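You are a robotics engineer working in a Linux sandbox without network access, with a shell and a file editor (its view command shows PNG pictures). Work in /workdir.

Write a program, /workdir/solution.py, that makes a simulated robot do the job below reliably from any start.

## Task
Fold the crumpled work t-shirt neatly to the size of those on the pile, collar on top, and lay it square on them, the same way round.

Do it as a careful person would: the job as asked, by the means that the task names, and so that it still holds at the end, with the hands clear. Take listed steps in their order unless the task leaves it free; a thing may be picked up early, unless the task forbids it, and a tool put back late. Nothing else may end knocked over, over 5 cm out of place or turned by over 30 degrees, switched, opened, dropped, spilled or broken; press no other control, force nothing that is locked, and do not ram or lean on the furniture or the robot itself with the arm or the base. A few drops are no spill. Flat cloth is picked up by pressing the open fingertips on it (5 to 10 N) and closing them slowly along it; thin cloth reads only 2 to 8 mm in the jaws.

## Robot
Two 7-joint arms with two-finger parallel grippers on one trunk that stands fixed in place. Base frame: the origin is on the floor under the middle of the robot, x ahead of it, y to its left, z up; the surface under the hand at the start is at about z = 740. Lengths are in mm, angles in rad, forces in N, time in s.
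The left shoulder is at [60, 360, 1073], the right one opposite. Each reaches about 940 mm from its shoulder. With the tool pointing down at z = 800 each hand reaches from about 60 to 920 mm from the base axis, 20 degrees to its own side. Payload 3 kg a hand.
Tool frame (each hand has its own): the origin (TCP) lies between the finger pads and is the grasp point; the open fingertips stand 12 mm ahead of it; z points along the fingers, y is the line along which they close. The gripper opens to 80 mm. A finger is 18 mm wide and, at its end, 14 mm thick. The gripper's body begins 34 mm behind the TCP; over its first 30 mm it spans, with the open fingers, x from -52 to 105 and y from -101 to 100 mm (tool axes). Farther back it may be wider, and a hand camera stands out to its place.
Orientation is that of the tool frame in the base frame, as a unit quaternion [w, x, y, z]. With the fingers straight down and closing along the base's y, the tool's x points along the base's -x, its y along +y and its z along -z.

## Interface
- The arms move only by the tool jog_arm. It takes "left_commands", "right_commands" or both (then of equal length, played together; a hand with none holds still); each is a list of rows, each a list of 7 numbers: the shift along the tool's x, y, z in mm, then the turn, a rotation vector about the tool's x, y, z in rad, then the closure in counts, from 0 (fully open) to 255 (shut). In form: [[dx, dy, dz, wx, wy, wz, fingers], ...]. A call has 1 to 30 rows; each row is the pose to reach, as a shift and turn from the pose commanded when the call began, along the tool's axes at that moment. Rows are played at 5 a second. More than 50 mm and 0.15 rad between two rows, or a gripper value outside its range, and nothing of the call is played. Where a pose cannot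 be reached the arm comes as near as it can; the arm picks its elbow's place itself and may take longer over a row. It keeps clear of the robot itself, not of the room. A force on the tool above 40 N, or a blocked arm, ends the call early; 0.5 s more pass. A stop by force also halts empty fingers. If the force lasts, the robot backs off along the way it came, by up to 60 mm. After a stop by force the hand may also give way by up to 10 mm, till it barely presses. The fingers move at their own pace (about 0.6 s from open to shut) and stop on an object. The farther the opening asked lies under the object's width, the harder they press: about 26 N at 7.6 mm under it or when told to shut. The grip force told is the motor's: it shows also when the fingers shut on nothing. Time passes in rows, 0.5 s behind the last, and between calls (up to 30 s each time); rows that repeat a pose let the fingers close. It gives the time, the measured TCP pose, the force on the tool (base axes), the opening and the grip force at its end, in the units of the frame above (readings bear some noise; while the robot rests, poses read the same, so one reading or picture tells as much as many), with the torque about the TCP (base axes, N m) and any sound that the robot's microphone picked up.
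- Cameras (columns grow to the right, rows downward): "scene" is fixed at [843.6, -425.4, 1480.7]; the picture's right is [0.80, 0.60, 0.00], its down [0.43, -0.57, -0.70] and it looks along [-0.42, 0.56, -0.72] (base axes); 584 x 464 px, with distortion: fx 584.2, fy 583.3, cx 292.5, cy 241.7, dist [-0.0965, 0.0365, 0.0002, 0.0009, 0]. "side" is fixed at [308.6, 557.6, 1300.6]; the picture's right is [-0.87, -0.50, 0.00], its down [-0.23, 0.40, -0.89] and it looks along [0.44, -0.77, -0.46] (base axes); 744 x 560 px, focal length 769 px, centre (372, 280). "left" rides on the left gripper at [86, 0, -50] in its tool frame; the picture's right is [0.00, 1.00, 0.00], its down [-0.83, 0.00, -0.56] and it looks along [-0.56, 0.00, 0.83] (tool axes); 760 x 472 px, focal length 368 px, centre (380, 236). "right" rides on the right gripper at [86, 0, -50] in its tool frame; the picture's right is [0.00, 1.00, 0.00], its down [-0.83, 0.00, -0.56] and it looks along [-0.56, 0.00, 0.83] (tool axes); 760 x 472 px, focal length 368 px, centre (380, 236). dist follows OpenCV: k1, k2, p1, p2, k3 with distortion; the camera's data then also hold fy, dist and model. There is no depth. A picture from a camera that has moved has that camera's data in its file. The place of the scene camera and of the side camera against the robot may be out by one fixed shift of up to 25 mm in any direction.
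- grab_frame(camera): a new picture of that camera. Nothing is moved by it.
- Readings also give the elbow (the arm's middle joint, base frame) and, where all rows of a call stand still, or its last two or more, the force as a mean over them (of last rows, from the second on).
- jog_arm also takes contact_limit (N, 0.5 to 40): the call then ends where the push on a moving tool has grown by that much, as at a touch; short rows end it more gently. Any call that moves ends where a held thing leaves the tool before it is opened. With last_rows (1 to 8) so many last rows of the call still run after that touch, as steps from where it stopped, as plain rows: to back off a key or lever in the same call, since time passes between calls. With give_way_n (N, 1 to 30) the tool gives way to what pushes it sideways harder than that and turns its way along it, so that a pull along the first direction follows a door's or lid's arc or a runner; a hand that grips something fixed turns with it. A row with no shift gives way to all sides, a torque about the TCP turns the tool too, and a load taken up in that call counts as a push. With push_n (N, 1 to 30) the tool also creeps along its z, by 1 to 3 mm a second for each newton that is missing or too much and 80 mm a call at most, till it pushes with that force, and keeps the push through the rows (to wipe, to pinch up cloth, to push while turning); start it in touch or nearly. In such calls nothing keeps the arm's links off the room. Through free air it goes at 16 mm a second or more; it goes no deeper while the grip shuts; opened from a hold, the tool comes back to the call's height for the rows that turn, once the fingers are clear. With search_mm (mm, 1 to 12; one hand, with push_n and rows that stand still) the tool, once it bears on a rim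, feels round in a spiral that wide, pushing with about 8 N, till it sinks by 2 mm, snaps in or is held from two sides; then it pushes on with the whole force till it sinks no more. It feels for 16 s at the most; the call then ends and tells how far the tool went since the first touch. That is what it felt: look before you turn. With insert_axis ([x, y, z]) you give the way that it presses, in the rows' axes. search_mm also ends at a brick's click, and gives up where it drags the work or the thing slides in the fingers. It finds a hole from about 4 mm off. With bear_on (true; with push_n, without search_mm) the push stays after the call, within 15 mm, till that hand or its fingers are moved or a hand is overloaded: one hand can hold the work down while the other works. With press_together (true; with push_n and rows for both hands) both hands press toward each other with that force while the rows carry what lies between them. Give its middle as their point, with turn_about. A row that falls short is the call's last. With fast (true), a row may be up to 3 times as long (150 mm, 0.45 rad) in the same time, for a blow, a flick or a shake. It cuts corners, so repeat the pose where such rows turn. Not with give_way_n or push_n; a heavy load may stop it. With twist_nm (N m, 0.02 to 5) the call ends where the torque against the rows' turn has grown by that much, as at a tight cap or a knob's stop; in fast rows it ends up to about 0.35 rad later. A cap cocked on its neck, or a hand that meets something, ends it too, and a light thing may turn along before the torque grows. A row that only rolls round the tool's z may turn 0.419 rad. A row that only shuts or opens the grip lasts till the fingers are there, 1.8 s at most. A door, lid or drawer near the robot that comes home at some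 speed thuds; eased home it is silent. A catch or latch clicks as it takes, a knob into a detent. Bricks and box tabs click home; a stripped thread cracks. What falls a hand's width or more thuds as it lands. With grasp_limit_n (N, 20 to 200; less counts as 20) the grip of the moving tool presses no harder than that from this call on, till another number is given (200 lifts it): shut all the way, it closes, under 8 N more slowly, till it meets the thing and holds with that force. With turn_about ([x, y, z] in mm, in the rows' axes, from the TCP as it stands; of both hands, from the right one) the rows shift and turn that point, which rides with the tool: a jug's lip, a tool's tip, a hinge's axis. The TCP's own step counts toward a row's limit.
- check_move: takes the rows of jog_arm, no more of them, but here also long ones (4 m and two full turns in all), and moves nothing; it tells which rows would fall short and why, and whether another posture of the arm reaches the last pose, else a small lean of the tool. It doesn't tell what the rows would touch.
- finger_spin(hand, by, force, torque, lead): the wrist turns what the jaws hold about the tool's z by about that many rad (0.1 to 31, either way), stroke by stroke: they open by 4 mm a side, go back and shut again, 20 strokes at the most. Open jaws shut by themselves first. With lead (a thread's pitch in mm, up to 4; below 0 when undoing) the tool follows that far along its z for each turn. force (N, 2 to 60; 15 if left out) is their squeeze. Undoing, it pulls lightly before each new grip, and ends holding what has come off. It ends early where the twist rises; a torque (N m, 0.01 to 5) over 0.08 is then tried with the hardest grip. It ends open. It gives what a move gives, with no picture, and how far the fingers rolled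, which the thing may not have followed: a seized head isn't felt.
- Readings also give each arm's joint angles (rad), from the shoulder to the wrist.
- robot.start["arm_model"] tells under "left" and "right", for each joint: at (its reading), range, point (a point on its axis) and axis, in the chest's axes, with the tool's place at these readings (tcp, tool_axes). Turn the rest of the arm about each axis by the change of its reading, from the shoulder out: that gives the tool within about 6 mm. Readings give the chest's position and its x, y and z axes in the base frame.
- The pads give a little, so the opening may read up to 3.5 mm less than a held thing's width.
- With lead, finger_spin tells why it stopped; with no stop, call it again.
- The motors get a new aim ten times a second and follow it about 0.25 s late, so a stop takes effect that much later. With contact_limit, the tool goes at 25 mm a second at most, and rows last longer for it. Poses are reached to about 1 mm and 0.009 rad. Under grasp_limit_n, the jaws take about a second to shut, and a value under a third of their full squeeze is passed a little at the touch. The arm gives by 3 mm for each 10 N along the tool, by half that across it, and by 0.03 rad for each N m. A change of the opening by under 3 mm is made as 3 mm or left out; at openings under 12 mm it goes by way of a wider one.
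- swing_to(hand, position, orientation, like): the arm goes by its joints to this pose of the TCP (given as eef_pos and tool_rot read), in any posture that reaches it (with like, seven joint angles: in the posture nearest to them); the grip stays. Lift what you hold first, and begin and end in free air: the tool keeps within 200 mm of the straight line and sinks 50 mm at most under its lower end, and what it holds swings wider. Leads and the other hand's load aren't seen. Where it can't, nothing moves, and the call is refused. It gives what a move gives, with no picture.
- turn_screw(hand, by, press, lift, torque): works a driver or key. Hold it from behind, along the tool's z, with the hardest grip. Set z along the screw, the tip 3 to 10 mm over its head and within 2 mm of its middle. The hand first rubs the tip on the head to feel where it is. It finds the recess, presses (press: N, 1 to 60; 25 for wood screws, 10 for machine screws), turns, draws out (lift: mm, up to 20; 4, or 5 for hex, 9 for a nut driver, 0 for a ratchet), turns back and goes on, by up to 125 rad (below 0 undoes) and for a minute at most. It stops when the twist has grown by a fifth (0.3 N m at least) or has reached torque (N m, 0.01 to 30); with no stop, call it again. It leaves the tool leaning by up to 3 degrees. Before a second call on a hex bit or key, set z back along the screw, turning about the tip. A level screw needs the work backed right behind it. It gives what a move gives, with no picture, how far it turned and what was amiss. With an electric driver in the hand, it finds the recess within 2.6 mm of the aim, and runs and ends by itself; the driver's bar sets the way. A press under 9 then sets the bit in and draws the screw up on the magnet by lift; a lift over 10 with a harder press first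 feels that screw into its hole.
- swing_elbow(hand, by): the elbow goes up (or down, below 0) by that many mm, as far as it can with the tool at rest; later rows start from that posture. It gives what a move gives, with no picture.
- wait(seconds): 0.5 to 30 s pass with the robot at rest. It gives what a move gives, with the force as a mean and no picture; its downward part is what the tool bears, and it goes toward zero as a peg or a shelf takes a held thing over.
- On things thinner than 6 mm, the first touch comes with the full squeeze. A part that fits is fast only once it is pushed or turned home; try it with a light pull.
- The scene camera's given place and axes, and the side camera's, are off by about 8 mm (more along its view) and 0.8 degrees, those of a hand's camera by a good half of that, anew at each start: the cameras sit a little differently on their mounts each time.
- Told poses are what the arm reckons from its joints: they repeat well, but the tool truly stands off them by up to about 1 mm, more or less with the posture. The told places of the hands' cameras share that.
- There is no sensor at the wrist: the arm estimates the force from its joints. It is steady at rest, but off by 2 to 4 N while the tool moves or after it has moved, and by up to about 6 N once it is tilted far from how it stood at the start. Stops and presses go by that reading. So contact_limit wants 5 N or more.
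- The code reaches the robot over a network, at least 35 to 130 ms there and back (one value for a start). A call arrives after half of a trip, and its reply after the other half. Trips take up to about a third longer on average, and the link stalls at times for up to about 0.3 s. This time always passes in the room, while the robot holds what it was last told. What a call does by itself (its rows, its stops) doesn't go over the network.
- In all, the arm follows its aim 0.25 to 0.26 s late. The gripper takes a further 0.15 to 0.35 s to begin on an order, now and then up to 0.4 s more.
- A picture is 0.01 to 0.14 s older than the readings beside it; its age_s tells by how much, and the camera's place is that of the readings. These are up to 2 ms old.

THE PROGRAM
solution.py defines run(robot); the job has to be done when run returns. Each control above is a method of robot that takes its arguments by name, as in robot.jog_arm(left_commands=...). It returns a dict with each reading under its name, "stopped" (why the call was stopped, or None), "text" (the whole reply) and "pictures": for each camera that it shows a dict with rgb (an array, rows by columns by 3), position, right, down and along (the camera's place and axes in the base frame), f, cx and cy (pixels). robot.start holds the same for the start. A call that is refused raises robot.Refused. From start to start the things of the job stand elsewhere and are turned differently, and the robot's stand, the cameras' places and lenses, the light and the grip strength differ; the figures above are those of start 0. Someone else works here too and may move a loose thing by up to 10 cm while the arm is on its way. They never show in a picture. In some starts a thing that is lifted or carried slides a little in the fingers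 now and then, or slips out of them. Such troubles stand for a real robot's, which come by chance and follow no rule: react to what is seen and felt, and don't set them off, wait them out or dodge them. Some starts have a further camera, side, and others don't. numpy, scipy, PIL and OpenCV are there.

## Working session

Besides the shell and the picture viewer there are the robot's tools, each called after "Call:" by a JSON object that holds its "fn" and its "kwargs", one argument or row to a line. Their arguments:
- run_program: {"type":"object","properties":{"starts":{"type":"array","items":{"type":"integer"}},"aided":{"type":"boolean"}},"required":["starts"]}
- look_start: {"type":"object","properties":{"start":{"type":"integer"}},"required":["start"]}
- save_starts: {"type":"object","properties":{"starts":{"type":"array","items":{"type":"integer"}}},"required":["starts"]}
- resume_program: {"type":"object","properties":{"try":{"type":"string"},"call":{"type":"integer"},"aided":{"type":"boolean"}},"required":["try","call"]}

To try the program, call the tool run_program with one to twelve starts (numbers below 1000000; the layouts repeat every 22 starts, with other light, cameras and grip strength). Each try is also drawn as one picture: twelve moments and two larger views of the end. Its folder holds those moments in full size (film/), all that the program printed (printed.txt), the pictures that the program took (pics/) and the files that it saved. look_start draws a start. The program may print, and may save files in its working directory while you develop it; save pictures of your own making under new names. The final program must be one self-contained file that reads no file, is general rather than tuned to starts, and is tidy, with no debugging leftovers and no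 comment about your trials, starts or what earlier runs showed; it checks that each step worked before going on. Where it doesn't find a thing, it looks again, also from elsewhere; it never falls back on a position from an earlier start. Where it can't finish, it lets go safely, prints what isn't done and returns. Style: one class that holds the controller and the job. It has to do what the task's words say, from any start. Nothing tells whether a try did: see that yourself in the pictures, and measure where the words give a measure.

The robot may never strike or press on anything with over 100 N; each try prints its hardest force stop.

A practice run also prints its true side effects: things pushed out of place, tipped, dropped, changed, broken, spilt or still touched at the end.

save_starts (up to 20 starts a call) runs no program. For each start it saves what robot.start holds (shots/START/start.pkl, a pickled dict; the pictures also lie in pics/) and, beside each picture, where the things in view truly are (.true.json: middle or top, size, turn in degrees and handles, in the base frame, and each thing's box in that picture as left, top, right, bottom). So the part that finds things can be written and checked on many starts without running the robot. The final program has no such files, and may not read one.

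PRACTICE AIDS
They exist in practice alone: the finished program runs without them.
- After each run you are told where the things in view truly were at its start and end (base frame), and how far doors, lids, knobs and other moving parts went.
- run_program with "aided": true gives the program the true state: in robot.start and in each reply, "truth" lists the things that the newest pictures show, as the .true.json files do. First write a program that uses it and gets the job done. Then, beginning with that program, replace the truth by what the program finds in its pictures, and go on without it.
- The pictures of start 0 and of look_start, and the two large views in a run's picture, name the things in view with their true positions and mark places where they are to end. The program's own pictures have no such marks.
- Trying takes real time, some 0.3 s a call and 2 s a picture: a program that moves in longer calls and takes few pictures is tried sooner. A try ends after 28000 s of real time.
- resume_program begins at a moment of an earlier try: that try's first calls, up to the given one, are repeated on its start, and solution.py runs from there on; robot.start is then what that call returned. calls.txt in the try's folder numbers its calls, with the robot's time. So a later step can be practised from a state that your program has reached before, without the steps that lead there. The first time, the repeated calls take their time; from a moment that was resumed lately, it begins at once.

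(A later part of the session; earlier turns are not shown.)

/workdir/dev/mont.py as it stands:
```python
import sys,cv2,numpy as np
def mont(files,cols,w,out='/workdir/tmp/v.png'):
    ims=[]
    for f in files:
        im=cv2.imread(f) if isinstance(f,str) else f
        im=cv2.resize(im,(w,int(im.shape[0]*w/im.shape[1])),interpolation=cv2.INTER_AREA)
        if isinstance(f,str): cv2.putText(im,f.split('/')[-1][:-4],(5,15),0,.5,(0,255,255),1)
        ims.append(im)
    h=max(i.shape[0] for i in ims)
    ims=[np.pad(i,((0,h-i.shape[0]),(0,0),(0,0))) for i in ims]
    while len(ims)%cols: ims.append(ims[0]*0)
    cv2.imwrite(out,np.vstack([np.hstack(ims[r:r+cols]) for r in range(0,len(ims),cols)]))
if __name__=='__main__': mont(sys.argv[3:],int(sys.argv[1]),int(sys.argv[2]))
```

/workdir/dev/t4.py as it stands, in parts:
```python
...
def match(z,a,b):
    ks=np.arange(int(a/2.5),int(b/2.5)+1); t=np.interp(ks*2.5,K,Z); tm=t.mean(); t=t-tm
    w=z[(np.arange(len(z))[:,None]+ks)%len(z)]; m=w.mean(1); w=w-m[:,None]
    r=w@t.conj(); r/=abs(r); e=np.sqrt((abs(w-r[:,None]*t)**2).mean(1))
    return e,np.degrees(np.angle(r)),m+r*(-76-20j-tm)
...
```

Call:
{"fn": "run_program", "kwargs": {
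  "starts": [314,336,308,309,310,311,312,313,315,319,323,328],
  "aided": false
}}

```text
start 314: the program ran to its end; ended at 721 s after 294 calls; force stops 0; side effects: work tee is still touched; picture: runs/079_start314/film.png
truly, at the start (base frame, mm): blue work t-shirt middle [764.0, 100.0, 752.0], its own corners (two of the hem, then the upper outer ends) [[731.0, -160.0, 741.0], [871.0, -25.0, 742.0], [820.0, 258.0, 744.0], [756.0, -111.0, 741.0]], the middle of its top edge [858.0, 241.0, 742.0], 33% lying open; folded work t-shirt middle [816.0, -445.0, 769.0], turned -89.0 degrees; folded work t-shirt middle [822.0, -453.0, 749.0], turned -91.0 degrees
truly, at the end (base frame, mm): blue work t-shirt middle [662.0, -115.0, 921.0], its own corners (two of the hem, then the upper outer ends) [[579.0, 146.0, 741.0], [654.0, -69.0, 742.0], [730.0, -226.0, 1052.0], [721.0, -105.0, 788.0]], the middle of its top edge [699.0, -188.0, 1125.0], 15% lying open
EXC 721 TimeoutError('dev limit')

start 336: the program ran to its end; ended at 722 s after 310 calls; force stops 0; side effects: work tee is still touched; picture: runs/079_start336/film.png
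truly, at the start (base frame, mm): blue work t-shirt middle [764.0, 99.0, 752.0], its own corners (two of the hem, then the upper outer ends) [[731.0, -161.0, 741.0], [871.0, -25.0, 742.0], [820.0, 258.0, 744.0], [756.0, -111.0, 741.0]], the middle of its top edge [858.0, 241.0, 742.0], 33% lying open
truly, at the end (base frame, mm): blue work t-shirt middle [645.0, 188.0, 1209.0], its own corners (two of the hem, then the upper outer ends) [[693.0, 3.0, 1165.0], [652.0, -108.0, 1373.0], [664.0, 385.0, 1195.0], [593.0, 189.0, 935.0]], the middle of its top edge [620.0, 429.0, 1203.0], 16% lying open
EXC 722 TimeoutError('dev limit')

start 308: the program ran to its end; ended at 724 s after 326 calls; force stops 0; side effects: none; picture: runs/079_start308/film.png
truly, at the start (base frame, mm): blue work t-shirt middle [704.0, 23.0, 752.0], its own corners (two of the hem, then the upper outer ends) [[614.0, -223.0, 741.0], [781.0, -123.0, 742.0], [794.0, 165.0, 744.0], [648.0, -180.0, 741.0]], the middle of its top edge [828.0, 139.0, 742.0], 33% lying open
truly, at the end (base frame, mm): blue work t-shirt middle [666.0, 182.0, 748.0], its own corners (two of the hem, then the upper outer ends) [[591.0, -154.0, 744.0], [754.0, -150.0, 742.0], [899.0, 292.0, 741.0], [590.0, 367.0, 745.0]], the middle of its top edge [599.0, 464.0, 742.0], 59% lying open
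EXC 724 TimeoutError('dev limit')

start 309: the program ran to its end; ended at 425 s after 173 calls; force stops 0; side effects: none; picture: runs/079_start309/film.png
truly, at the start (base frame, mm): blue work t-shirt middle [597.0, -1.0, 752.0], its own corners (two of the hem, then the upper outer ends) [[538.0, -256.0, 741.0], [691.0, -136.0, 742.0], [669.0, 151.0, 744.0], [567.0, -210.0, 741.0]], the middle of its top edge [706.0, 130.0, 742.0], 33% lying open; folded work t-shirt middle [735.0, -543.0, 769.0], turned -79.0 degrees; folded work t-shirt middle [740.0, -543.0, 749.0], turned -82.0 degrees
truly, at the end (base frame, mm): blue work t-shirt middle [718.0, -545.0, 794.0], its own corners (two of the hem, then the upper outer ends) [[825.0, -465.0, 781.0], [809.0, -593.0, 788.0], [843.0, -591.0, 801.0], [816.0, -451.0, 784.0]], the middle of its top edge [909.0, -504.0, 781.0], 29% lying open
ok 425 2847

start 310: the program ran to its end; ended at 441 s after 195 calls; force stops 0; side effects: none; picture: runs/079_start310/film.png
truly, at the start (base frame, mm): blue work t-shirt middle [705.0, 102.0, 752.0], its own corners (two of the hem, then the upper outer ends) [[606.0, -140.0, 741.0], [776.0, -46.0, 742.0], [801.0, 241.0, 744.0], [642.0, -99.0, 741.0]], the middle of its top edge [834.0, 214.0, 742.0], 33% lying open; folded work t-shirt middle [728.0, -442.0, 769.0], turned -90.0 degrees; folded work t-shirt middle [734.0, -450.0, 749.0], turned -92.0 degrees
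truly, at the end (base frame, mm): blue work t-shirt middle [699.0, -438.0, 796.0], its own corners (two of the hem, then the upper outer ends) [[825.0, -392.0, 784.0], [814.0, -471.0, 784.0], [798.0, -490.0, 819.0], [790.0, -357.0, 797.0]], the middle of its top edge [880.0, -432.0, 781.0], 27% lying open
ok 441 2824

start 311: the program ran to its end; ended at 721 s after 304 calls; force stops 0; side effects: none; picture: runs/079_start311/film.png
truly, at the start (base frame, mm): blue work t-shirt middle [671.0, 53.0, 752.0], its own corners (two of the hem, then the upper outer ends) [[589.0, -196.0, 741.0], [753.0, -90.0, 742.0], [756.0, 198.0, 744.0], [623.0, -152.0, 741.0]], the middle of its top edge [791.0, 174.0, 742.0], 33% lying open; folded work t-shirt middle [754.0, -516.0, 769.0], turned -89.0 degrees; folded work t-shirt middle [760.0, -523.0, 749.0], turned -91.0 degrees
truly, at the end (base frame, mm): blue work t-shirt middle [554.0, 114.0, 731.0], its own corners (two of the hem, then the upper outer ends) [[462.0, 438.0, 720.0], [641.0, 461.0, 742.0], [809.0, 11.0, 753.0], [580.0, -42.0, 766.0]], the middle of its top edge [502.0, -176.0, 750.0], 51% lying open
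EXC 721 TimeoutError('dev limit')

start 312: the program ran to its end; ended at 438 s after 184 calls; force stops 0; side effects: none; picture: runs/079_start312/film.png
truly, at the start (base frame, mm): blue work t-shirt middle [663.0, 115.0, 752.0], its own corners (two of the hem, then the upper outer ends) [[605.0, -141.0, 741.0], [758.0, -20.0, 742.0], [735.0, 267.0, 744.0], [634.0, -94.0, 741.0]], the middle of its top edge [771.0, 246.0, 742.0], 33% lying open; folded work t-shirt middle [713.0, -377.0, 769.0], turned -91.0 degrees; folded work t-shirt middle [719.0, -386.0, 749.0], turned -93.0 degrees
truly, at the end (base frame, mm): blue work t-shirt middle [692.0, -374.0, 794.0], its own corners (two of the hem, then the upper outer ends) [[792.0, -309.0, 784.0], [793.0, -439.0, 791.0], [778.0, -413.0, 799.0], [785.0, -281.0, 787.0]], the middle of its top edge [883.0, -347.0, 781.0], 29% lying open
ok 438 2565

start 313: the program ran to its end; ended at 422 s after 173 calls; force stops 0; side effects: none; picture: runs/079_start313/film.png
truly, at the start (base frame, mm): blue work t-shirt middle [617.0, -26.0, 752.0], its own corners (two of the hem, then the upper outer ends) [[619.0, -288.0, 741.0], [740.0, -135.0, 742.0], [652.0, 139.0, 744.0], [637.0, -235.0, 741.0]], the middle of its top edge [693.0, 127.0, 742.0], 33% lying open; folded work t-shirt middle [672.0, -543.0, 769.0], turned -88.0 degrees; folded work t-shirt middle [677.0, -548.0, 749.0], turned -90.0 degrees
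truly, at the end (base frame, mm): blue work t-shirt middle [652.0, -536.0, 796.0], its own corners (two of the hem, then the upper outer ends) [[739.0, -484.0, 781.0], [738.0, -561.0, 781.0], [750.0, -565.0, 785.0], [754.0, -467.0, 783.0]], the middle of its top edge [840.0, -487.0, 781.0], 28% lying open
ok 422 2828

start 315: the program ran to its end; ended at 553 s after 240 calls; force stops 0; side effects: none; picture: runs/079_start315/film.png
truly, at the start (base frame, mm): blue work t-shirt middle [627.0, 26.0, 752.0], its own corners (two of the hem, then the upper outer ends) [[494.0, -199.0, 741.0], [676.0, -131.0, 742.0], [742.0, 149.0, 744.0], [536.0, -163.0, 741.0]], the middle of its top edge [771.0, 118.0, 742.0], 33% lying open; folded work t-shirt middle [610.0, -510.0, 769.0], turned -95.0 degrees
truly, at the end (base frame, mm): blue work t-shirt middle [589.0, -505.0, 793.0], its own corners (two of the hem, then the upper outer ends) [[721.0, -466.0, 785.0], [718.0, -612.0, 791.0], [680.0, -551.0, 801.0], [679.0, -429.0, 796.0]], the middle of its top edge [779.0, -509.0, 781.0], 28% lying open; folded work t-shirt middle [610.0, -504.0, 769.0], turned -95.0 degrees; folded work t-shirt middle [616.0, -514.0, 749.0], turned -97.0 degrees
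ok 553 3488

start 319: the program ran to its end; ended at 415 s after 184 calls; force stops 0; side effects: none; picture: runs/079_start319/film.png
truly, at the start (base frame, mm): blue work t-shirt middle [547.0, 147.0, 752.0], its own corners (two of the hem, then the upper outer ends) [[509.0, -112.0, 741.0], [652.0, 20.0, 742.0], [606.0, 304.0, 744.0], [534.0, -63.0, 741.0]], the middle of its top edge [645.0, 286.0, 742.0], 33% lying open; folded work t-shirt middle [683.0, -390.0, 769.0], turned -95.0 degrees; folded work t-shirt middle [687.0, -405.0, 749.0], turned -98.0 degrees
truly, at the end (base frame, mm): blue work t-shirt middle [658.0, -386.0, 793.0], its own corners (two of the hem, then the upper outer ends) [[794.0, -334.0, 787.0], [783.0, -442.0, 792.0], [736.0, -427.0, 794.0], [755.0, -305.0, 801.0]], the middle of its top edge [847.0, -382.0, 781.0], 29% lying open
ok 415 2639

start 323: the program ran to its end; ended at 449 s after 191 calls; force stops 0; side effects: none; picture: runs/079_start323/film.png
truly, at the start (base frame, mm): blue work t-shirt middle [655.0, 116.0, 752.0], its own corners (two of the hem, then the upper outer ends) [[566.0, -131.0, 741.0], [732.0, -29.0, 742.0], [744.0, 258.0, 744.0], [601.0, -88.0, 741.0]], the middle of its top edge [778.0, 233.0, 742.0], 33% lying open
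truly, at the end (base frame, mm): blue work t-shirt middle [760.0, -413.0, 796.0], its own corners (two of the hem, then the upper outer ends) [[873.0, -355.0, 796.0], [879.0, -485.0, 782.0], [859.0, -462.0, 814.0], [830.0, -322.0, 811.0]], the middle of its top edge [940.0, -398.0, 781.0], 26% lying open
ok 448 2691

start 328: the program ran to its end; ended at 536 s after 242 calls; force stops 0; side effects: none; picture: runs/079_start328/film.png
truly, at the start (base frame, mm): blue work t-shirt middle [666.0, 77.0, 752.0], its own corners (two of the hem, then the upper outer ends) [[603.0, -177.0, 741.0], [758.0, -59.0, 742.0], [741.0, 228.0, 744.0], [633.0, -131.0, 741.0]], the middle of its top edge [777.0, 206.0, 742.0], 33% lying open; folded work t-shirt middle [778.0, -446.0, 769.0], turned -85.0 degrees; folded work t-shirt middle [783.0, -449.0, 749.0], turned -88.0 degrees
truly, at the end (base frame, mm): blue work t-shirt middle [753.0, -436.0, 795.0], its own corners (two of the hem, then the upper outer ends) [[841.0, -373.0, 781.0], [845.0, -507.0, 788.0], [865.0, -491.0, 800.0], [848.0, -344.0, 787.0]], the middle of its top edge [952.0, -407.0, 781.0], 29% lying open
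ok 536 2965
```

```bash
cd /workdir; grep -E '^[0-9]+ (TROUBLE|flat|strip|package|stack|returned|missed|jam|shoulder|sleeve|marks|white|tail|heap)' runs/079_start{308,311,315,328}/log.txt | sed 's/runs.079_start//; s/.log.txt//' | cut -c1-200
```

```text
308:32 heap 1 [731 295]
308:62 tail right [572 184]
308:76 TROUBLE a move was stopped: stopped in row 3 (right hand): the held thing left the tool; the commanded pose is now the measured one
308:97 tail right [578 193]
308:130 tail left [626 274]
308:169 shoulder 40 50 29 False
308:218 marks [631 505] [830 438] [808 -190] area 228608
308:218 white 2452 True
308:265 marks [647 514] [850 461] [870 -172] area 254328
308:265 white 0 False
308:265 flat [-123 -127 -131 -135 -135] [263 295 245 245 241] [223 -685]
308:276 TROUBLE the left hand did not reach [909. 382. 758.]
308:293 heap 1 [718 485]
308:331 tail right [574 0.23]
308:339 missed [right]
308:372 tail left [630 148]
308:411 shoulder 46 55 34 False
308:460 marks [623 477] [818 401] [734 -236] area 205712
308:460 white 0 False
308:508 marks [613 509] [820 459] [852 -169] area 235676
308:508 white 1896 True
308:560 marks [673 488] [872 423] [872 -188] area 259040
308:560 white 0 False
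308:560 flat [-143 -153 -161 -165 -167] [251 281 227 221 211] [199 -676]
308:614 marks [609 501] [812 437] [850 -168] area 220604
308:614 white 1936 True
308:665 marks [675 482] [876 419] [904 -173] area 250084
308:665 white 0 False
308:665 flat [-147 -151 -159 -165 -163] [247 275 211 221 233] [229 -655]
308:724 marks None [814 418] [848 -143] area 210200
308:724 white 2056 True
308:724 TROUBLE the shirt does not come to lie smooth and face down
311:30 heap 1 [685 326]
311:61 tail right [544 166]
311:84 tail left [572 266]
311:126 shoulder 44 56 32 False
311:172 marks None [794 430] [824 -186] area 250216
311:172 white 4164 True
311:219 marks [633 497] [834 439] [880 -194] area 285628
311:219 white 0 False
311:219 flat [-151 -151 -161 -167 -171] [259 331 249 251 241] [247 -691]
311:268 marks [605 503] [806 443] [864 -173] area 267880
311:268 white 6332 True
311:319 marks [617 488] [816 424] [846 -197] area 263920
311:319 white 0 False
311:319 flat [-135 -141 -151 -155 -155] [251 319 221 231 229] [229 -685]
311:358 sleeve [750 180] -2
311:358 strip -204 485 [[482 742] [480 742] [474 746] [464 748] [462 748] [460 750]]
311:405 package [[610 301] 89 362 284] fill 0.92
311:465 package [[610 300] 89 361 284] fill 0.93
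311:506 stack [[-15.7 32] -4.98] 378 296 out 4.94 fill 0.91
311:521 TROUBLE the shirt does not lie square on the pile
311:579 returned [[749 -507] -2.58] [[754 -513] 0.65]
311:585 heap 1 [562 305]
311:622 tail right [546 115]
311:656 tail left [566 78]
311:691 shoulder 62 64 -5.64 False
311:699 heap -1 [576 -168]
311:712 TROUBLE the shirt lies with its hem to the left
311:716 TROUBLE a move was stopped: stopped in row 4 (left hand): the held thing left the tool; the commanded pose is now the measured one
315:30 heap 1 [698 289]
315:57 tail right [558 207]
315:80 tail left [570 238]
315:114 shoulder 46 68 47 False
315:165 marks None [554 450] [512 -175] area 116464
315:165 TROUBLE the shirt does not lie flat
315:174 heap 1 [574 538]
315:210 tail right [600 -36]
315:239 tail left [606 268]
315:271 shoulder 39 48 28 False
315:317 marks [537 498] [746 461] [798 -168] area 248208
315:317 white 2356 True
315:360 marks [551 497] [756 452] [816 -185] area 267624
315:360 white 0 False
315:360 flat [-113 -113 -117 -119 -117] [305 345 261 265 267] [265 -682]
315:398 sleeve [698 168] -22
315:398 strip -196 498 [[438 694] [438 694] [438 694] [434 698] [434 696] [436 696]]
315:439 package [[564 317] 90 358 264] fill 0.92
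315:478 package [[564 317] 90 358 264] fill 0.92
315:522 stack [[-4.06 3.97] -5.89] 369 282 out 6.96 fill 0.91
315:547 returned [[612 -505] -5.23] [[613 -509] -4.33]
315:548 stack [[-4.06 3.97] -5.89] 368 282 out 7.2 fill 0.91
328:30 heap 1 [663 350]
328:59 tail right [540 191]
328:84 tail left [570 248]
328:121 shoulder 38 49 30 False
328:162 marks [593 499] [798 450] [822 -191] area 262756
328:162 white 5512 True
328:199 marks [579 489] [786 455] [882 -183] area 279216
328:199 white 0 False
328:199 flat [-115 -117 -117 -115 -121] [329 339 285 289 301] [302 -672]
328:250 marks [589 498] [796 456] [858 -168] area 261520
328:250 white 5144 True
328:298 marks [591 499] [794 450] [870 -157] area 266024
328:298 white 0 False
328:298 flat [-123 -127 -131 -127 -125] [279 327 243 267 279] [278 -657]
328:334 sleeve [724 220] -24
328:334 strip -194 502 [[470 720] [466 724] [464 724] [460 722] [464 724] [466 720]]
328:375 package [[593 317] 90 365 268] fill 0.92
328:449 package [[591 317] 92 364 268] fill 0.93
328:490 stack [[-15.93 20] -1.68] 375 284 out 3.34 fill 0.94
328:529 returned [[772 -438] 2.33] [[775 -443] 4.06]
328:530 stack [[-15.93 20] -1.68] 379 284 out 2.22 fill 0.94
```

```bash
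cd /workdir; grep -E '^[0-9]+ (TROUBLE|flat|strip|package|stack|returned|missed|jam|shoulder|sleeve|marks|white|tail|heap|slide|shove|hem fold|held|pile)' runs/079_start{314,336}/log.txt | sed 's/runs.079_start//; s/.log.txt//' | cut -c1-200; python3 dev/fin.py 079
```

```text
314:5 pile [[810 -439] 1.5]
314:30 heap 1 [734 373]
314:43 pile [[813 -445] 1.4]
314:59 tail right [666 164]
314:84 tail left [676 224]
314:125 shoulder 41 46 9.57 False
314:138 missed [left]
314:186 marks None [830 490] [866 -96] area 200704
314:186 white 2012 True
314:231 marks [715 528] [914 466] [918 -154] area 264740
314:231 white 0 False
314:231 flat [-151 -155 -161 -161 -163] [263 269 243 241 229] [203 -681]
314:289 marks [639 554] [842 496] [908 -112] area 224592
314:289 white 3640 True
314:340 marks [687 545] [888 484] [930 -121] area 245556
314:340 white 0 False
314:340 flat [-129 -129 -131 -131 -137] [247 273 227 235 243] [243 -666]
314:376 sleeve [864 398] 19.99
314:402 sleeve [812 432] -32
314:402 strip -131 542 [[560 810] [558 812] [558 804] [556 796] [556 812] [552 812]]
314:432 hem fold {left:[772 -102] right:[596 -100]} 159 [[756 452 785] [602 366 856]]
314:454 package [[680 352] 88 378 255] fill 0.92
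314:461 pile [[811 -445] 1.55]
314:461 shove 90 315 [797 -622 758] [818 -282 758]
314:485 pile [[814 -128] 2.7]
314:493 slide [688 -130] [50 2.36 0]
314:507 pile [[695 -129] 3.64]
314:513 package [[680 352] 88 377 255] fill 0.92
314:531 held {left:[-149 -79] right:[-171 81]} 160 [7.7 6.7]
314:556 stack [[-21 31] -8.4] 400 306 out 11.16 fill 0.86
314:575 TROUBLE the shirt does not lie square on the pile
314:595 slide [813 -265] [130 8.24 0]
314:612 pile [[812 -263] 4.28]
314:612 shove -90 182 [792 -84 758] [799 -293 758]
314:629 pile [[802 -441] -1.04]
314:629 returned [[802 -441] -1.04] [[811 -445] 1.55]
314:635 heap 1 [687 325]
314:653 pile [[802 -441] -1.05]
314:673 tail right [666 -25]
314:700 tail left [598 178]
314:714 TROUBLE a move was stopped: stopped in row 4 (left hand): the held thing left the tool; the commanded pose is now the measured one
336:5 pile [[806 -445] 1.05]
336:31 heap 1 [733 370]
336:49 pile [[813 -444] 1.12]
336:65 tail right [618 170]
336:90 tail left [642 254]
336:134 shoulder 43 50 29 False
336:183 marks [653 553] [854 492] [864 -139] area 227452
336:183 white 3328 True
336:230 marks [685 565] [890 521] [936 -117] area 268476
336:230 white 0 False
336:230 flat [-123 -127 -129 -129 -131] [287 313 259 267 261] [251 -682]
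336:264 sleeve [862 432] 13.57
336:288 sleeve [830 278] -12
336:288 strip -138 567 [[566 800] [562 814] [558 828] [556 826] [556 830] [554 852]]
336:314 hem fold {left:[817 -78] right:[594 -106]} 184 [[801 478 785] [600 382 912]]
336:332 package [[689 374] 93 374 286] fill 0.88
336:339 pile [[813 -445] 1]
336:339 shove 90 315 [797 -622 758] [821 -283 758]
336:362 pile [[818 -127] 1.46]
336:370 slide [685 -130] [60 1.53 0]
336:384 pile [[697 -130] 1.53]
336:390 package [[688 373] 94 373 286] fill 0.88
336:402 TROUBLE the left hand did not reach [791. 214. 766.]
336:421 slide [816 -245] [120 3.2 0]
336:437 pile [[817 -242] 1.38]
336:437 shove -90 203 [784 -66 758] [810 -292 758]
336:455 pile [[817 -441] -1.67]
336:455 returned [[817 -441] -1.67] [[813 -445] 1]
336:461 heap 1 [759 539]
336:480 pile [[816 -440] -1.83]
336:501 tail right [642 9.57]
336:534 tail left [764 212]
336:578 shoulder 66 64 -28 False
336:578 TROUBLE the shoulder does not show on the spread shirt
336:602 tail left [728 248]
336:642 shoulder 64 64 -39 False
336:642 TROUBLE the shoulder does not show on the spread shirt
336:666 tail left [710 283]
336:705 shoulder 53 63 17.41 False
```

View /workdir/tmp/v.png

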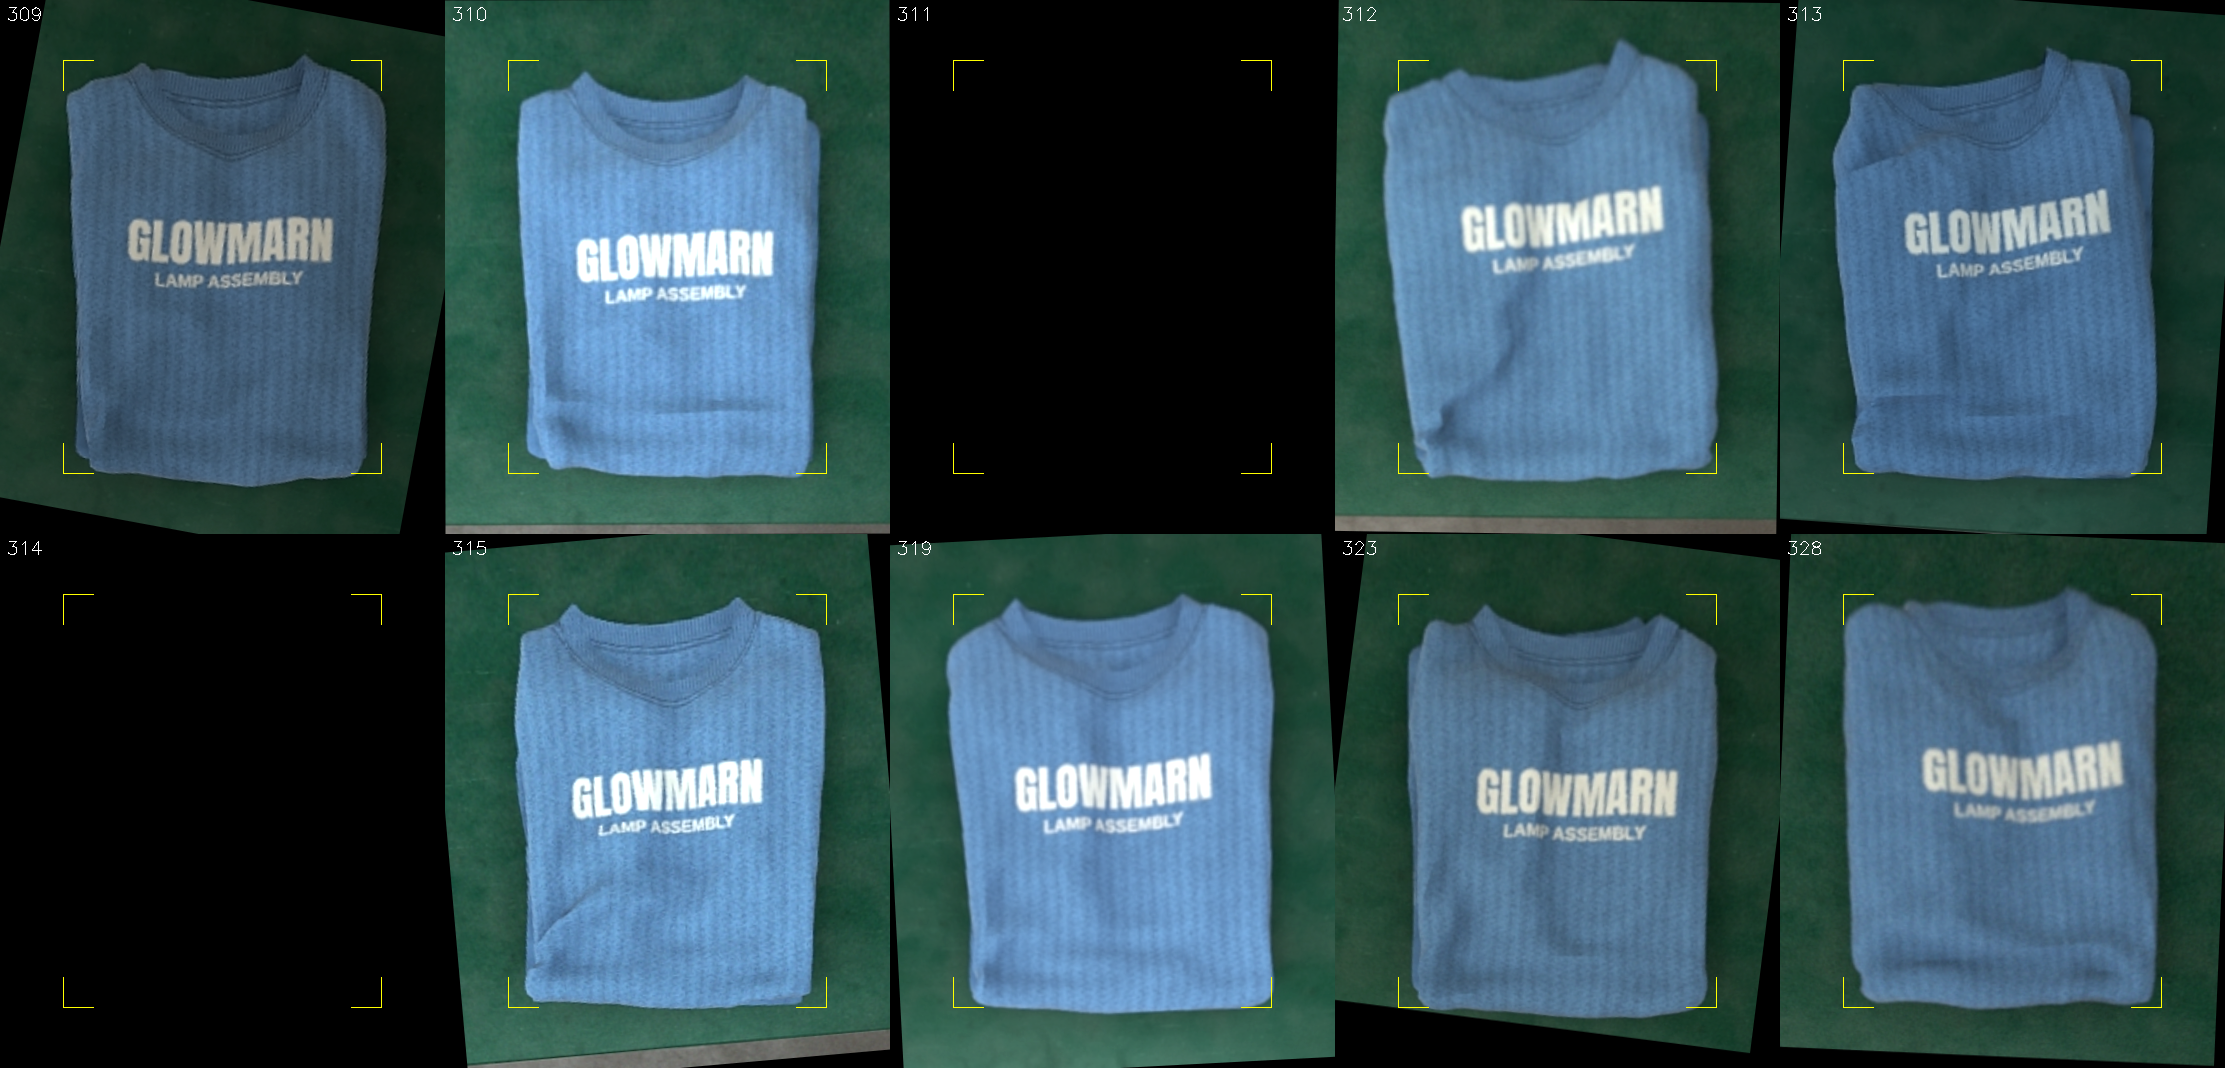

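```bash
cd /workdir; awk '$1>=262 && $1<=290' runs/079_start308/log.txt | cut -c1-330; echo; awk '$1>=388 && $1<=410' runs/079_start336/log.txt | cut -c1-330; python3 dev/at.py 079 'stack+' 4 1 420 980 -380 120 790 311,314,328,313
```

```text
265   G 15
265 neck [0.48 [[722 515] [572 512]]]
265 marks [647 514] [850 461] [870 -172] area 254328
265 white 0 False
265 flat [-123 -127 -131 -135 -135] [263 295 245 245 241] [223 -685]
265 edge target 110 [[914 378] [-0.91 -0.42] [-235 -220 -207]]
276   . pinch l:[908 381 847] F[-1, -1, 0] w40.1 r:[854 -156 824] F[0, 0, 0] w40.1  left hand out of reach, approached as far as the arm can: row 2 (row 2: joint 2, 7 at its end (1 is at the shoulder); short by 26.0 mm and 0.017 rad)
276 TROUBLE the left hand did not reach [909. 382. 758.]
278   . free_hands l:[908 381 847] F[-1, -1, 0] w79.9 r:[854 -156 824] F[0, 0, 0] w40.1 
280   . free_hands l:[907 382 978] F[-1, 0, -2] w79.9 r:[853 -156 824] F[0, -1, 0] w40.1 
286   . free_hands l:[400 540 1150] F[0, 0, 0] w79.9 r:[854 -156 824] F[-1, -3, 0] w79.9 
287   . free_hands l:[401 540 1150] F[0, -1, 0] w79.9 r:[854 -156 954] F[-2, 0, 0] w79.9 

390   G 21
390 package [[688 373] 94 373 286] fill 0.88
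396 swing refused right [612 212 879] 24 [18.34 7.97]
400   . swing l:[791 215 880] F[0, 1, 1] w76.8 r:[606 196 884] F[1, 1, -1] w55.9  right hand out of reach, approached as far as the arm can: row 19 (row 19: the arm would meet the other arm; short by 18.0 mm and 0.017 rad)
402   . pinch l:[791 214 855] F[0, 0, -1] w55.9 r:[607 199 876] F[1, 0, -1] w55.9  right hand out of reach, approached as far as the arm can: row 1 (row 1: the arm would meet the other arm; short by 20.0 mm and 0.0 rad)
402 TROUBLE the left hand did not reach [791. 214. 766.]
404   . free_hands l:[791 214 855] F[0, 0, -1] w79.8 r:[607 198 876] F[1, 0, -1] w55.9 
405   . free_hands l:[792 214 985] F[2, 1, -1] w79.8 r:[607 198 876] F[1, 1, -1] w55.9 
410   . free_hands l:[400 540 1150] F[0, 1, -1] w79.8 r:[607 198 876] F[0, 1, -2] w79.8 
4
```

View /workdir/tmp/v.png

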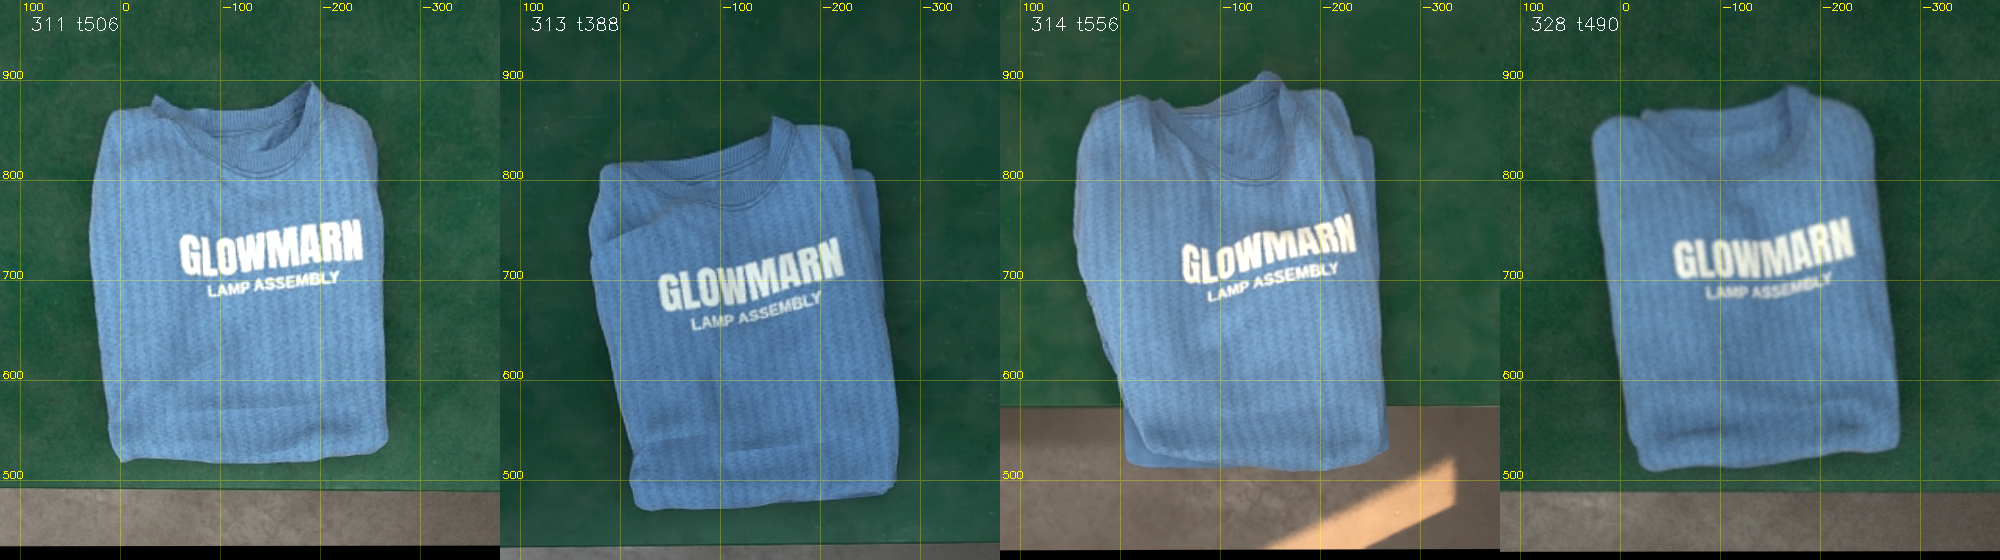

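```bash
cd /workdir; python3 - <<'E'
import glob,re,numpy as np
num=lambda s:[float(x) for x in re.findall(r'-?\d+\.?\d*',s)]
for d in sorted(glob.glob('runs/07[6-9]_start*')):
    near=None;prev=None;cur=None;out=[]
    for l in open(d+'/log.txt'):
        w=l.split()
        if len(w)<2: continue
        if w[1]=='edge' and w[2]!='target': near=num(l)[2]
        if w[1]=='marks': prev,cur=cur,l
        if w[1]=='flat':
            n=num(l)[1:]; c=num(cur)[1:]; p=num(prev)[1:]
            out.append(f"[t{w[0]} neck-plan {c[0]-near-135:+.0f} near {min(n[:3]):.0f} low {min(n[3:5]):.0f} far {np.mean(n[7:10]):.0f} | prev {'N' if 'None' not in prev else '-'} sh {p[-5]:.0f} hem {p[-3]:.0f} A{p[-1]/1e3:.0f}]")
    print(d[5:],int(near or 0),*out)
E
grep -hE '^[0-9]+ edge target (110|95|80|65|50) ' runs/07[6-9]*/log.txt | sed 's/.*\] \[\(-[0-9]*\) -[0-9]* -[0-9]*\]\]/\1/' | sort -n | tr '\n' ' '; grep -h 'at its end' runs/07[4-9]*/log.txt | cut -c1-260 | head
```

```text
076_start120 0
076_start68 0
076_start70 0
076_start75 0
076_start81 0
076_start86 0
077_start101 440 [t223 neck-plan +10 near -139 low -143 far 264 | prev N sh 812 hem 804 A274]
077_start102 520 [t219 neck-plan +10 near -147 low -147 far 243 | prev N sh 848 hem 838 A228]
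077_start104 440 [t224 neck-plan -14 near -127 low -129 far 259 | prev N sh 760 hem 798 A257]
077_start107 440 [t217 neck-plan -20 near -121 low -121 far 266 | prev N sh 760 hem 794 A258]
077_start109 470 [t222 neck-plan +8 near -141 low -139 far 268 | prev N sh 794 hem 826 A259]
077_start138 558
077_start142 470 [t230 neck-plan -12 near -125 low -125 far 270 | prev N sh 798 hem 832 A265]
077_start160 558 [t234 neck-plan -36 near -99 low -103 far 266 | prev - sh 824 hem 872 A219] [t445 neck-plan -14 near -121 low -119 far 270 | prev - sh 810 hem 860 A210]
077_start88 518 [t260 neck-plan +4 near -131 low -137 far 252 | prev - sh 784 hem 824 A216]
077_start89 440 [t216 neck-plan +18 near -141 low -149 far 235 | prev N sh 776 hem 800 A256]
077_start93 440 [t220 neck-plan -10 near -123 low -129 far 259 | prev N sh 776 hem 804 A261]
077_start97 440 [t230 neck-plan +0 near -135 low -139 far 246 | prev - sh 780 hem 788 A233]
078_start105 440
078_start106 440 [t320 neck-plan -4 near -133 low -133 far 263 | prev N sh 776 hem 782 A258]
078_start108 468 [t219 neck-plan +10 near -143 low -145 far 242 | prev - sh 794 hem 826 A245]
078_start110 520 [t230 neck-plan -18 near -125 low -123 far 266 | prev N sh 814 hem 842 A237]
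078_start122 472 [t223 neck-plan -10 near -123 low -123 far 270 | prev N sh 814 hem 814 A256]
078_start182 558 [t222 neck-plan +10 near -145 low -149 far 222 | prev - sh 822 hem 860 A215] [t574 neck-plan +54 near -189 low -195 far 178 | prev - sh 834 hem 900 A206]
078_start204 558 [t223 neck-plan -6 near -129 low -131 far 246 | prev N sh 840 hem 862 A225]
078_start226 558 [t223 neck-plan -6 near -129 low -129 far 259 | prev - sh 828 hem 866 A219] [t564 neck-plan -18 near -129 low -121 far 256 | prev N sh 840 hem 882 A227]
078_start248 558 [t228 neck-plan +4 near -145 low -147 far 243 | prev N sh 848 hem 884 A230]
078_start95 440 [t327 neck-plan -18 near -127 low -129 far 254 | prev N sh 728 hem 826 A254]
078_start96 470 [t225 neck-plan +12 near -131 low -141 far 232 | prev N sh 802 hem 816 A247]
078_start99 440 [t540 neck-plan +12 near -143 low -151 far 225 | prev N sh 770 hem 822 A266]
079_start308 520 [t265 neck-plan -8 near -131 low -135 far 244 | prev N sh 830 hem 808 A229] [t560 neck-plan +18 near -161 low -167 far 220 | prev N sh 820 hem 852 A236] [t665 neck-plan +20 near -159 low -165 far 222 | prev N sh 812 hem 850 A221]
079_start309 440 [t221 neck-plan -26 near -111 low -111 far 280 | prev N sh 774 hem 792 A261]
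079_start310 472 [t222 neck-plan -26 near -115 low -115 far 272 | prev N sh 802 hem 824 A259]
079_start311 472 [t219 neck-plan +26 near -161 low -171 far 247 | prev - sh 794 hem 824 A250] [t319 neck-plan +10 near -151 low -155 far 227 | prev N sh 806 hem 864 A268]
079_start312 470 [t229 neck-plan -2 near -127 low -135 far 244 | prev N sh 812 hem 832 A258]
079_start313 440 [t229 neck-plan +12 near -149 low -149 far 230 | prev N sh 766 hem 798 A253]
079_start314 558 [t231 neck-plan +22 near -161 low -163 far 238 | prev - sh 830 hem 866 A201] [t340 neck-plan -6 near -131 low -137 far 235 | prev N sh 842 hem 908 A225]
079_start315 440 [t360 neck-plan -24 near -117 low -119 far 264 | prev N sh 746 hem 798 A248]
079_start319 440 [t215 neck-plan -6 near -131 low -137 far 258 | prev N sh 782 hem 804 A267]
079_start323 470 [t226 neck-plan -22 near -121 low -119 far 266 | prev N sh 794 hem 820 A252]
079_start328 470 [t199 neck-plan -26 near -117 low -121 far 292 | prev N sh 798 hem 822 A263] [t298 neck-plan -14 near -131 low -127 far 263 | prev N sh 796 hem 858 A262]
079_start336 558 [t230 neck-plan -8 near -129 low -131 far 262 | prev N sh 854 hem 864 A227]
-235 -224 -218 -216 -211 -210 -209 -209 -207 -206 -206 -206 -206 -206 -206 -206 -206 -206 -205 -204 -204 -204 -203 -203 -203 -203 -203 -203 -202 -201 -200 -200 -200 -197 -197 276   . pinch l:[908 381 847] F[-1, -1, 0] w40.1 r:[854 -156 824] F[0, 0, 0] w40.1  left hand out of reach, approached as far as the arm can: row 2 (row 2: joint 2, 7 at its end (1 is at the shoulder); short by 26.0 mm and 0.017 rad)
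```

```bash
cd /workdir; python3 dev/at.py 079 'white*' 8 3 400 1050 -260 620 745 308,311,314
```

```text
16
```

View /workdir/tmp/v.png

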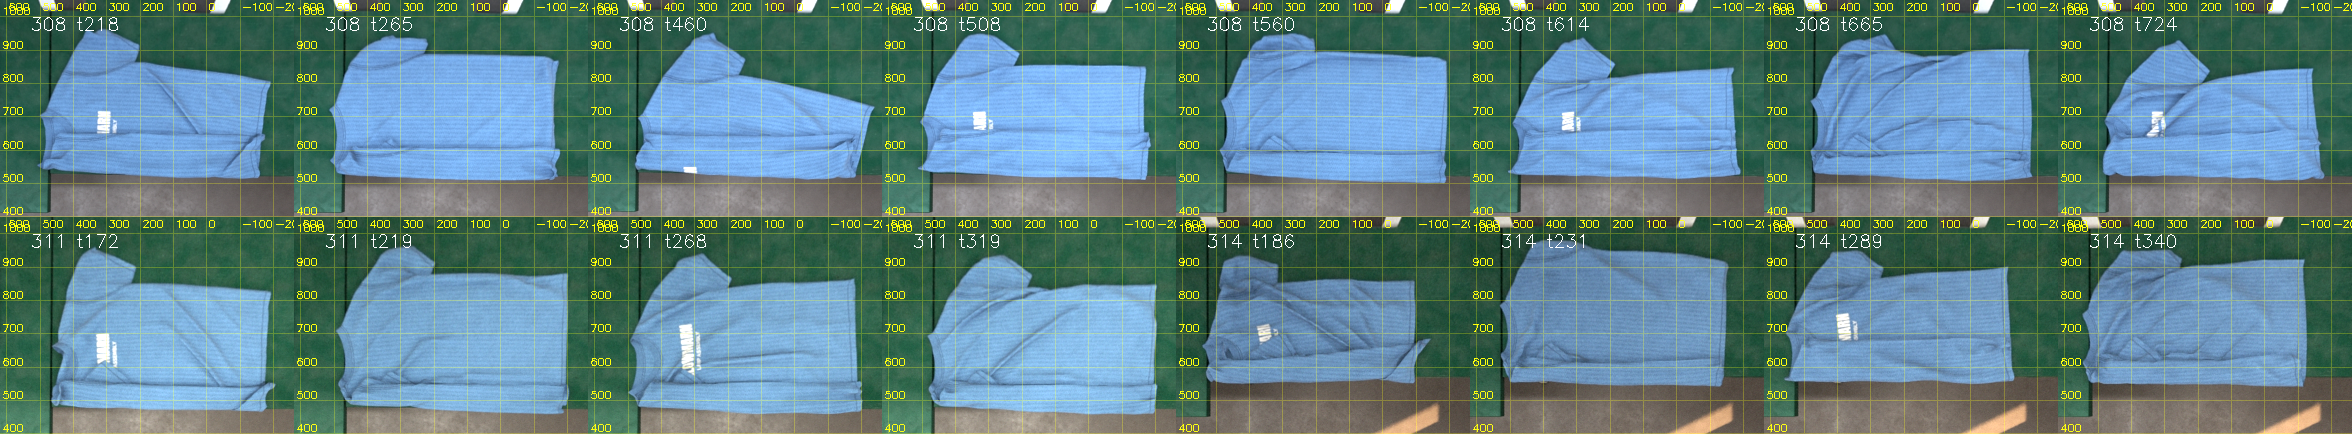

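```bash
cd /workdir; tail -n 12 runs/077_start104/log.txt | cut -c1-330; python3 - <<'E'
import glob,re,numpy as np
num=lambda s:[float(x) for x in re.findall(r'-?\d+\.?\d*',s)]
R=[]
for d in sorted(glob.glob('runs/07[4-8]_start*')):
    L=open(d+'/log.txt').read().splitlines()
    k=[i for i,l in enumerate(L) if re.match(r'\d+ stack',l)]
    if not k: continue
    i=k[0]
    T=[l for l in L[:i] if '  T ' in l][-1]
    P=[l for l in L[:i] if '  P ' in l]
    P=[l for l in P if num(l)[3]>760][-1]
    fl=[l for l in L[:i] if re.match(r'\d+ flat',l)]
    near=min(num(fl[-1])[1:4]) if fl else 0
    p=num(P); c=np.array(p[1:3]); yaw=np.radians(p[4]+90); ax=np.array([[np.cos(yaw),np.sin(yaw)],[-np.sin(yaw),np.cos(yaw)]])
    neck=np.array(num(T.split('neck')[1].split('open')[0])[:2]); box=np.array(num(T.split('box')[1])).reshape(4,-1)[:,:2]
    b=(box-c)@ax.T; n=(neck-c)@ax.T; bc=b.mean(0)
    e=[b[1]-b[0],b[2]-b[1]]; e.sort(key=lambda v:-np.linalg.norm(v)); a=(np.degrees(np.arctan2(e[0][1],e[0][0]))+90)%180-90
    u=np.array([-np.sin(np.radians(a)),np.cos(np.radians(a))])
    r=[near,*bc,a,np.linalg.norm(e[0]),np.linalg.norm(e[1]),n[1],(n-bc)@u]; R.append(r)
    print(d[5:],'near %.0f centre %.0f %.0f yaw %.1f size %.0f %.0f neck-pile %.0f neck-own %.0f'%tuple(r))
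R=np.array(R); print(R.mean(0).round(1),R.std(0).round(1))
E
```

```text
430 shove -90 59 [724 -214 759] [716 -301 759]
434   . shove l:[400 540 1150] F[1, 2, 0] w77.3 r:[725 -214 759] F[-2, 1, 1] w77.0 
438   . shove l:[400 540 1150] F[0, 2, -1] w77.3 r:[715 -301 759] F[-2, 3, -1] w77.0 
439   . shove l:[400 540 1150] F[1, 1, -2] w77.3 r:[717 -287 889] F[0, 0, 0] w77.0 
442   T 23 [[821 -411 781] [801 -500 786] [771 -492 803] [781 -367 796]] neck [873 -446 781] open 0.29 top 821 box [[872 -333 802] [535 -317 798] [515 -565 797] [856 -591 787]]
442 pile [[710 -450] -4.65]
442 returned [[710 -450] -4.65] [[720 -456] -3.55]
443   T 24 [[821 -411 781] [801 -500 786] [771 -492 803] [781 -367 796]] neck [873 -446 781] open 0.29 top 821 box [[872 -333 802] [535 -317 798] [515 -565 797] [856 -591 787]]
443 pile [[711 -451] -4.64]
443 stack [[-2.64 -0.59] -3.82] 378 291 out 7.48 fill 0.92
444   . free_hands l:[400 540 1150] F[1, 1, -3] w79.9 r:[620 -450 1270] F[-2, 0, 1] w77.0 
445   . free_hands l:[400 540 1150] F[0, 1, -3] w79.9 r:[620 -450 1270] F[-2, 0, 0] w79.9 Traceback (most recent call last):
  File "<stdin>", line 11, in <module>
IndexError: list index out of range
```

```bash
cd /workdir; python3 - <<'E'
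import glob,re,numpy as np
num=lambda s:[float(x) for x in re.findall(r'-?\d+\.?\d*',s)]
R=[]
for d in sorted(glob.glob('runs/07[4-8]_start*')):
    L=open(d+'/log.txt').read().splitlines()
    k=[i for i,l in enumerate(L) if re.match(r'\d+ stack',l)]
    if not k: continue
    i=k[0]
    T=[l for l in L[:i] if '  T ' in l][-1]
    P=[l for l in L[:i] if re.match(r'\d+ pile',l)]
    if not P: continue
    fl=[l for l in L[:i] if re.match(r'\d+ flat',l)]
    near=min(num(fl[-1])[1:4]) if fl else 0
    p=num(P[-1]); c=np.array(p[1:3]); yaw=np.radians(p[3]); ax=np.array([[np.cos(yaw),np.sin(yaw)],[-np.sin(yaw),np.cos(yaw)]])
    neck=np.array(num(T.split('neck')[1].split('open')[0])[:2]); box=np.array(num(T.split('box')[1])).reshape(4,-1)[:,:2]
    b=(box-c)@ax.T; n=(neck-c)@ax.T; bc=b.mean(0)
    far=b[b[:,0]>0]; nr=b[b[:,0]<0]; v=far.mean(0)-nr.mean(0); a=np.degrees(np.arctan2(v[1],v[0]))
    lf=b[b[:,1]>0].mean(0)-b[b[:,1]<0].mean(0); a2=-np.degrees(np.arctan2(lf[0],lf[1]))
    r=[near,*bc,a,a2,np.linalg.norm(v),np.ptp(far[:,1]),np.ptp(nr[:,1]),n[1],n[1]-far[:,1].mean()]; R.append(r)
    print(d[5:],'near %.0f centre %.0f %.0f yaw %.1f ends %.1f size %.0f %.0f %.0f neck-pile %.0f neck-own %.0f'%tuple(r))
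R=np.array(R); print(R.mean(0).round(1),R.std(0).round(1)); print(np.corrcoef(R.T)[0].round(2))
E
```

```text
074_start68 near -137 centre -10 -1 yaw 1.0 ends 1.5 size 341 266 255 neck-pile 23 neck-own 22
074_start69 near -137 centre -14 -2 yaw 0.2 ends -2.6 size 322 293 255 neck-pile 15 neck-own 16
074_start70 near -137 centre -11 -5 yaw 0.3 ends -0.6 size 335 242 248 neck-pile 6 neck-own 11
074_start73 near -117 centre -10 6 yaw 2.0 ends -0.6 size 328 279 233 neck-pile 9 neck-own -3
074_start75 near -145 centre -1 13 yaw 5.3 ends 5.5 size 334 252 247 neck-pile 45 neck-own 16
074_start77 near -137 centre -20 4 yaw 2.4 ends 3.4 size 325 285 266 neck-pile 1 neck-own -10
074_start81 near -143 centre -6 1 yaw -1.1 ends -0.6 size 340 256 242 neck-pile 21 neck-own 24
074_start98 near -137 centre -19 -1 yaw 0.3 ends -0.7 size 328 257 245 neck-pile 9 neck-own 9
077_start101 near -139 centre -11 -8 yaw 0.5 ends -1.9 size 338 260 246 neck-pile 7 neck-own 13
077_start102 near -147 centre -5 1 yaw 2.0 ends -1.6 size 338 263 258 neck-pile 15 neck-own 7
077_start104 near -127 centre -16 -2 yaw 0.8 ends 0.3 size 340 258 247 neck-pile 18 neck-own 17
077_start107 near -121 centre -13 3 yaw -0.7 ends -0.6 size 323 287 230 neck-pile 16 neck-own 15
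077_start109 near -141 centre -4 -5 yaw -0.9 ends -4.7 size 348 220 242 neck-pile 39 neck-own 47
077_start142 near -125 centre -17 -3 yaw -0.3 ends -1.0 size 334 258 246 neck-pile 5 neck-own 9
077_start88 near -131 centre -5 -4 yaw 1.6 ends 0.1 size 347 245 246 neck-pile 6 neck-own 5
077_start89 near -141 centre 3 -10 yaw -1.3 ends -2.9 size 350 235 248 neck-pile 26 neck-own 40
077_start93 near -123 centre -13 1 yaw 1.1 ends 0.0 size 333 269 253 neck-pile -4 neck-own -8
077_start97 near -135 centre -5 11 yaw 2.8 ends 0.5 size 345 262 240 neck-pile 19 neck-own -0
078_start106 near -133 centre -9 8 yaw 3.4 ends 1.9 size 340 261 257 neck-pile 41 neck-own 23
078_start108 near -143 centre -7 1 yaw 2.3 ends 0.4 size 327 276 255 neck-pile 16 neck-own 8
078_start110 near -125 centre -8 1 yaw 2.7 ends 2.7 size 330 237 248 neck-pile 10 neck-own 1
078_start122 near -123 centre -9 -6 yaw -0.2 ends -2.5 size 329 269 234 neck-pile 0 neck-own 7
078_start95 near -127 centre -12 -11 yaw -1.9 ends -2.7 size 329 261 227 neck-pile 0 neck-own 16
078_start96 near -131 centre 1 0 yaw 2.0 ends 1.6 size 347 257 265 neck-pile 22 neck-own 15
[-1.334e+02 -9.200e+00 -3.000e-01  1.000e+00 -2.000e-01  3.355e+02
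  2.603e+02  2.471e+02  1.520e+01  1.250e+01] [ 8.1  5.7  5.8  1.7  2.2  8.1 16.6  9.7 12.7 12.8]
[ 1.   -0.35 -0.05 -0.15 -0.04 -0.32  0.25 -0.44 -0.48 -0.4 ]
```

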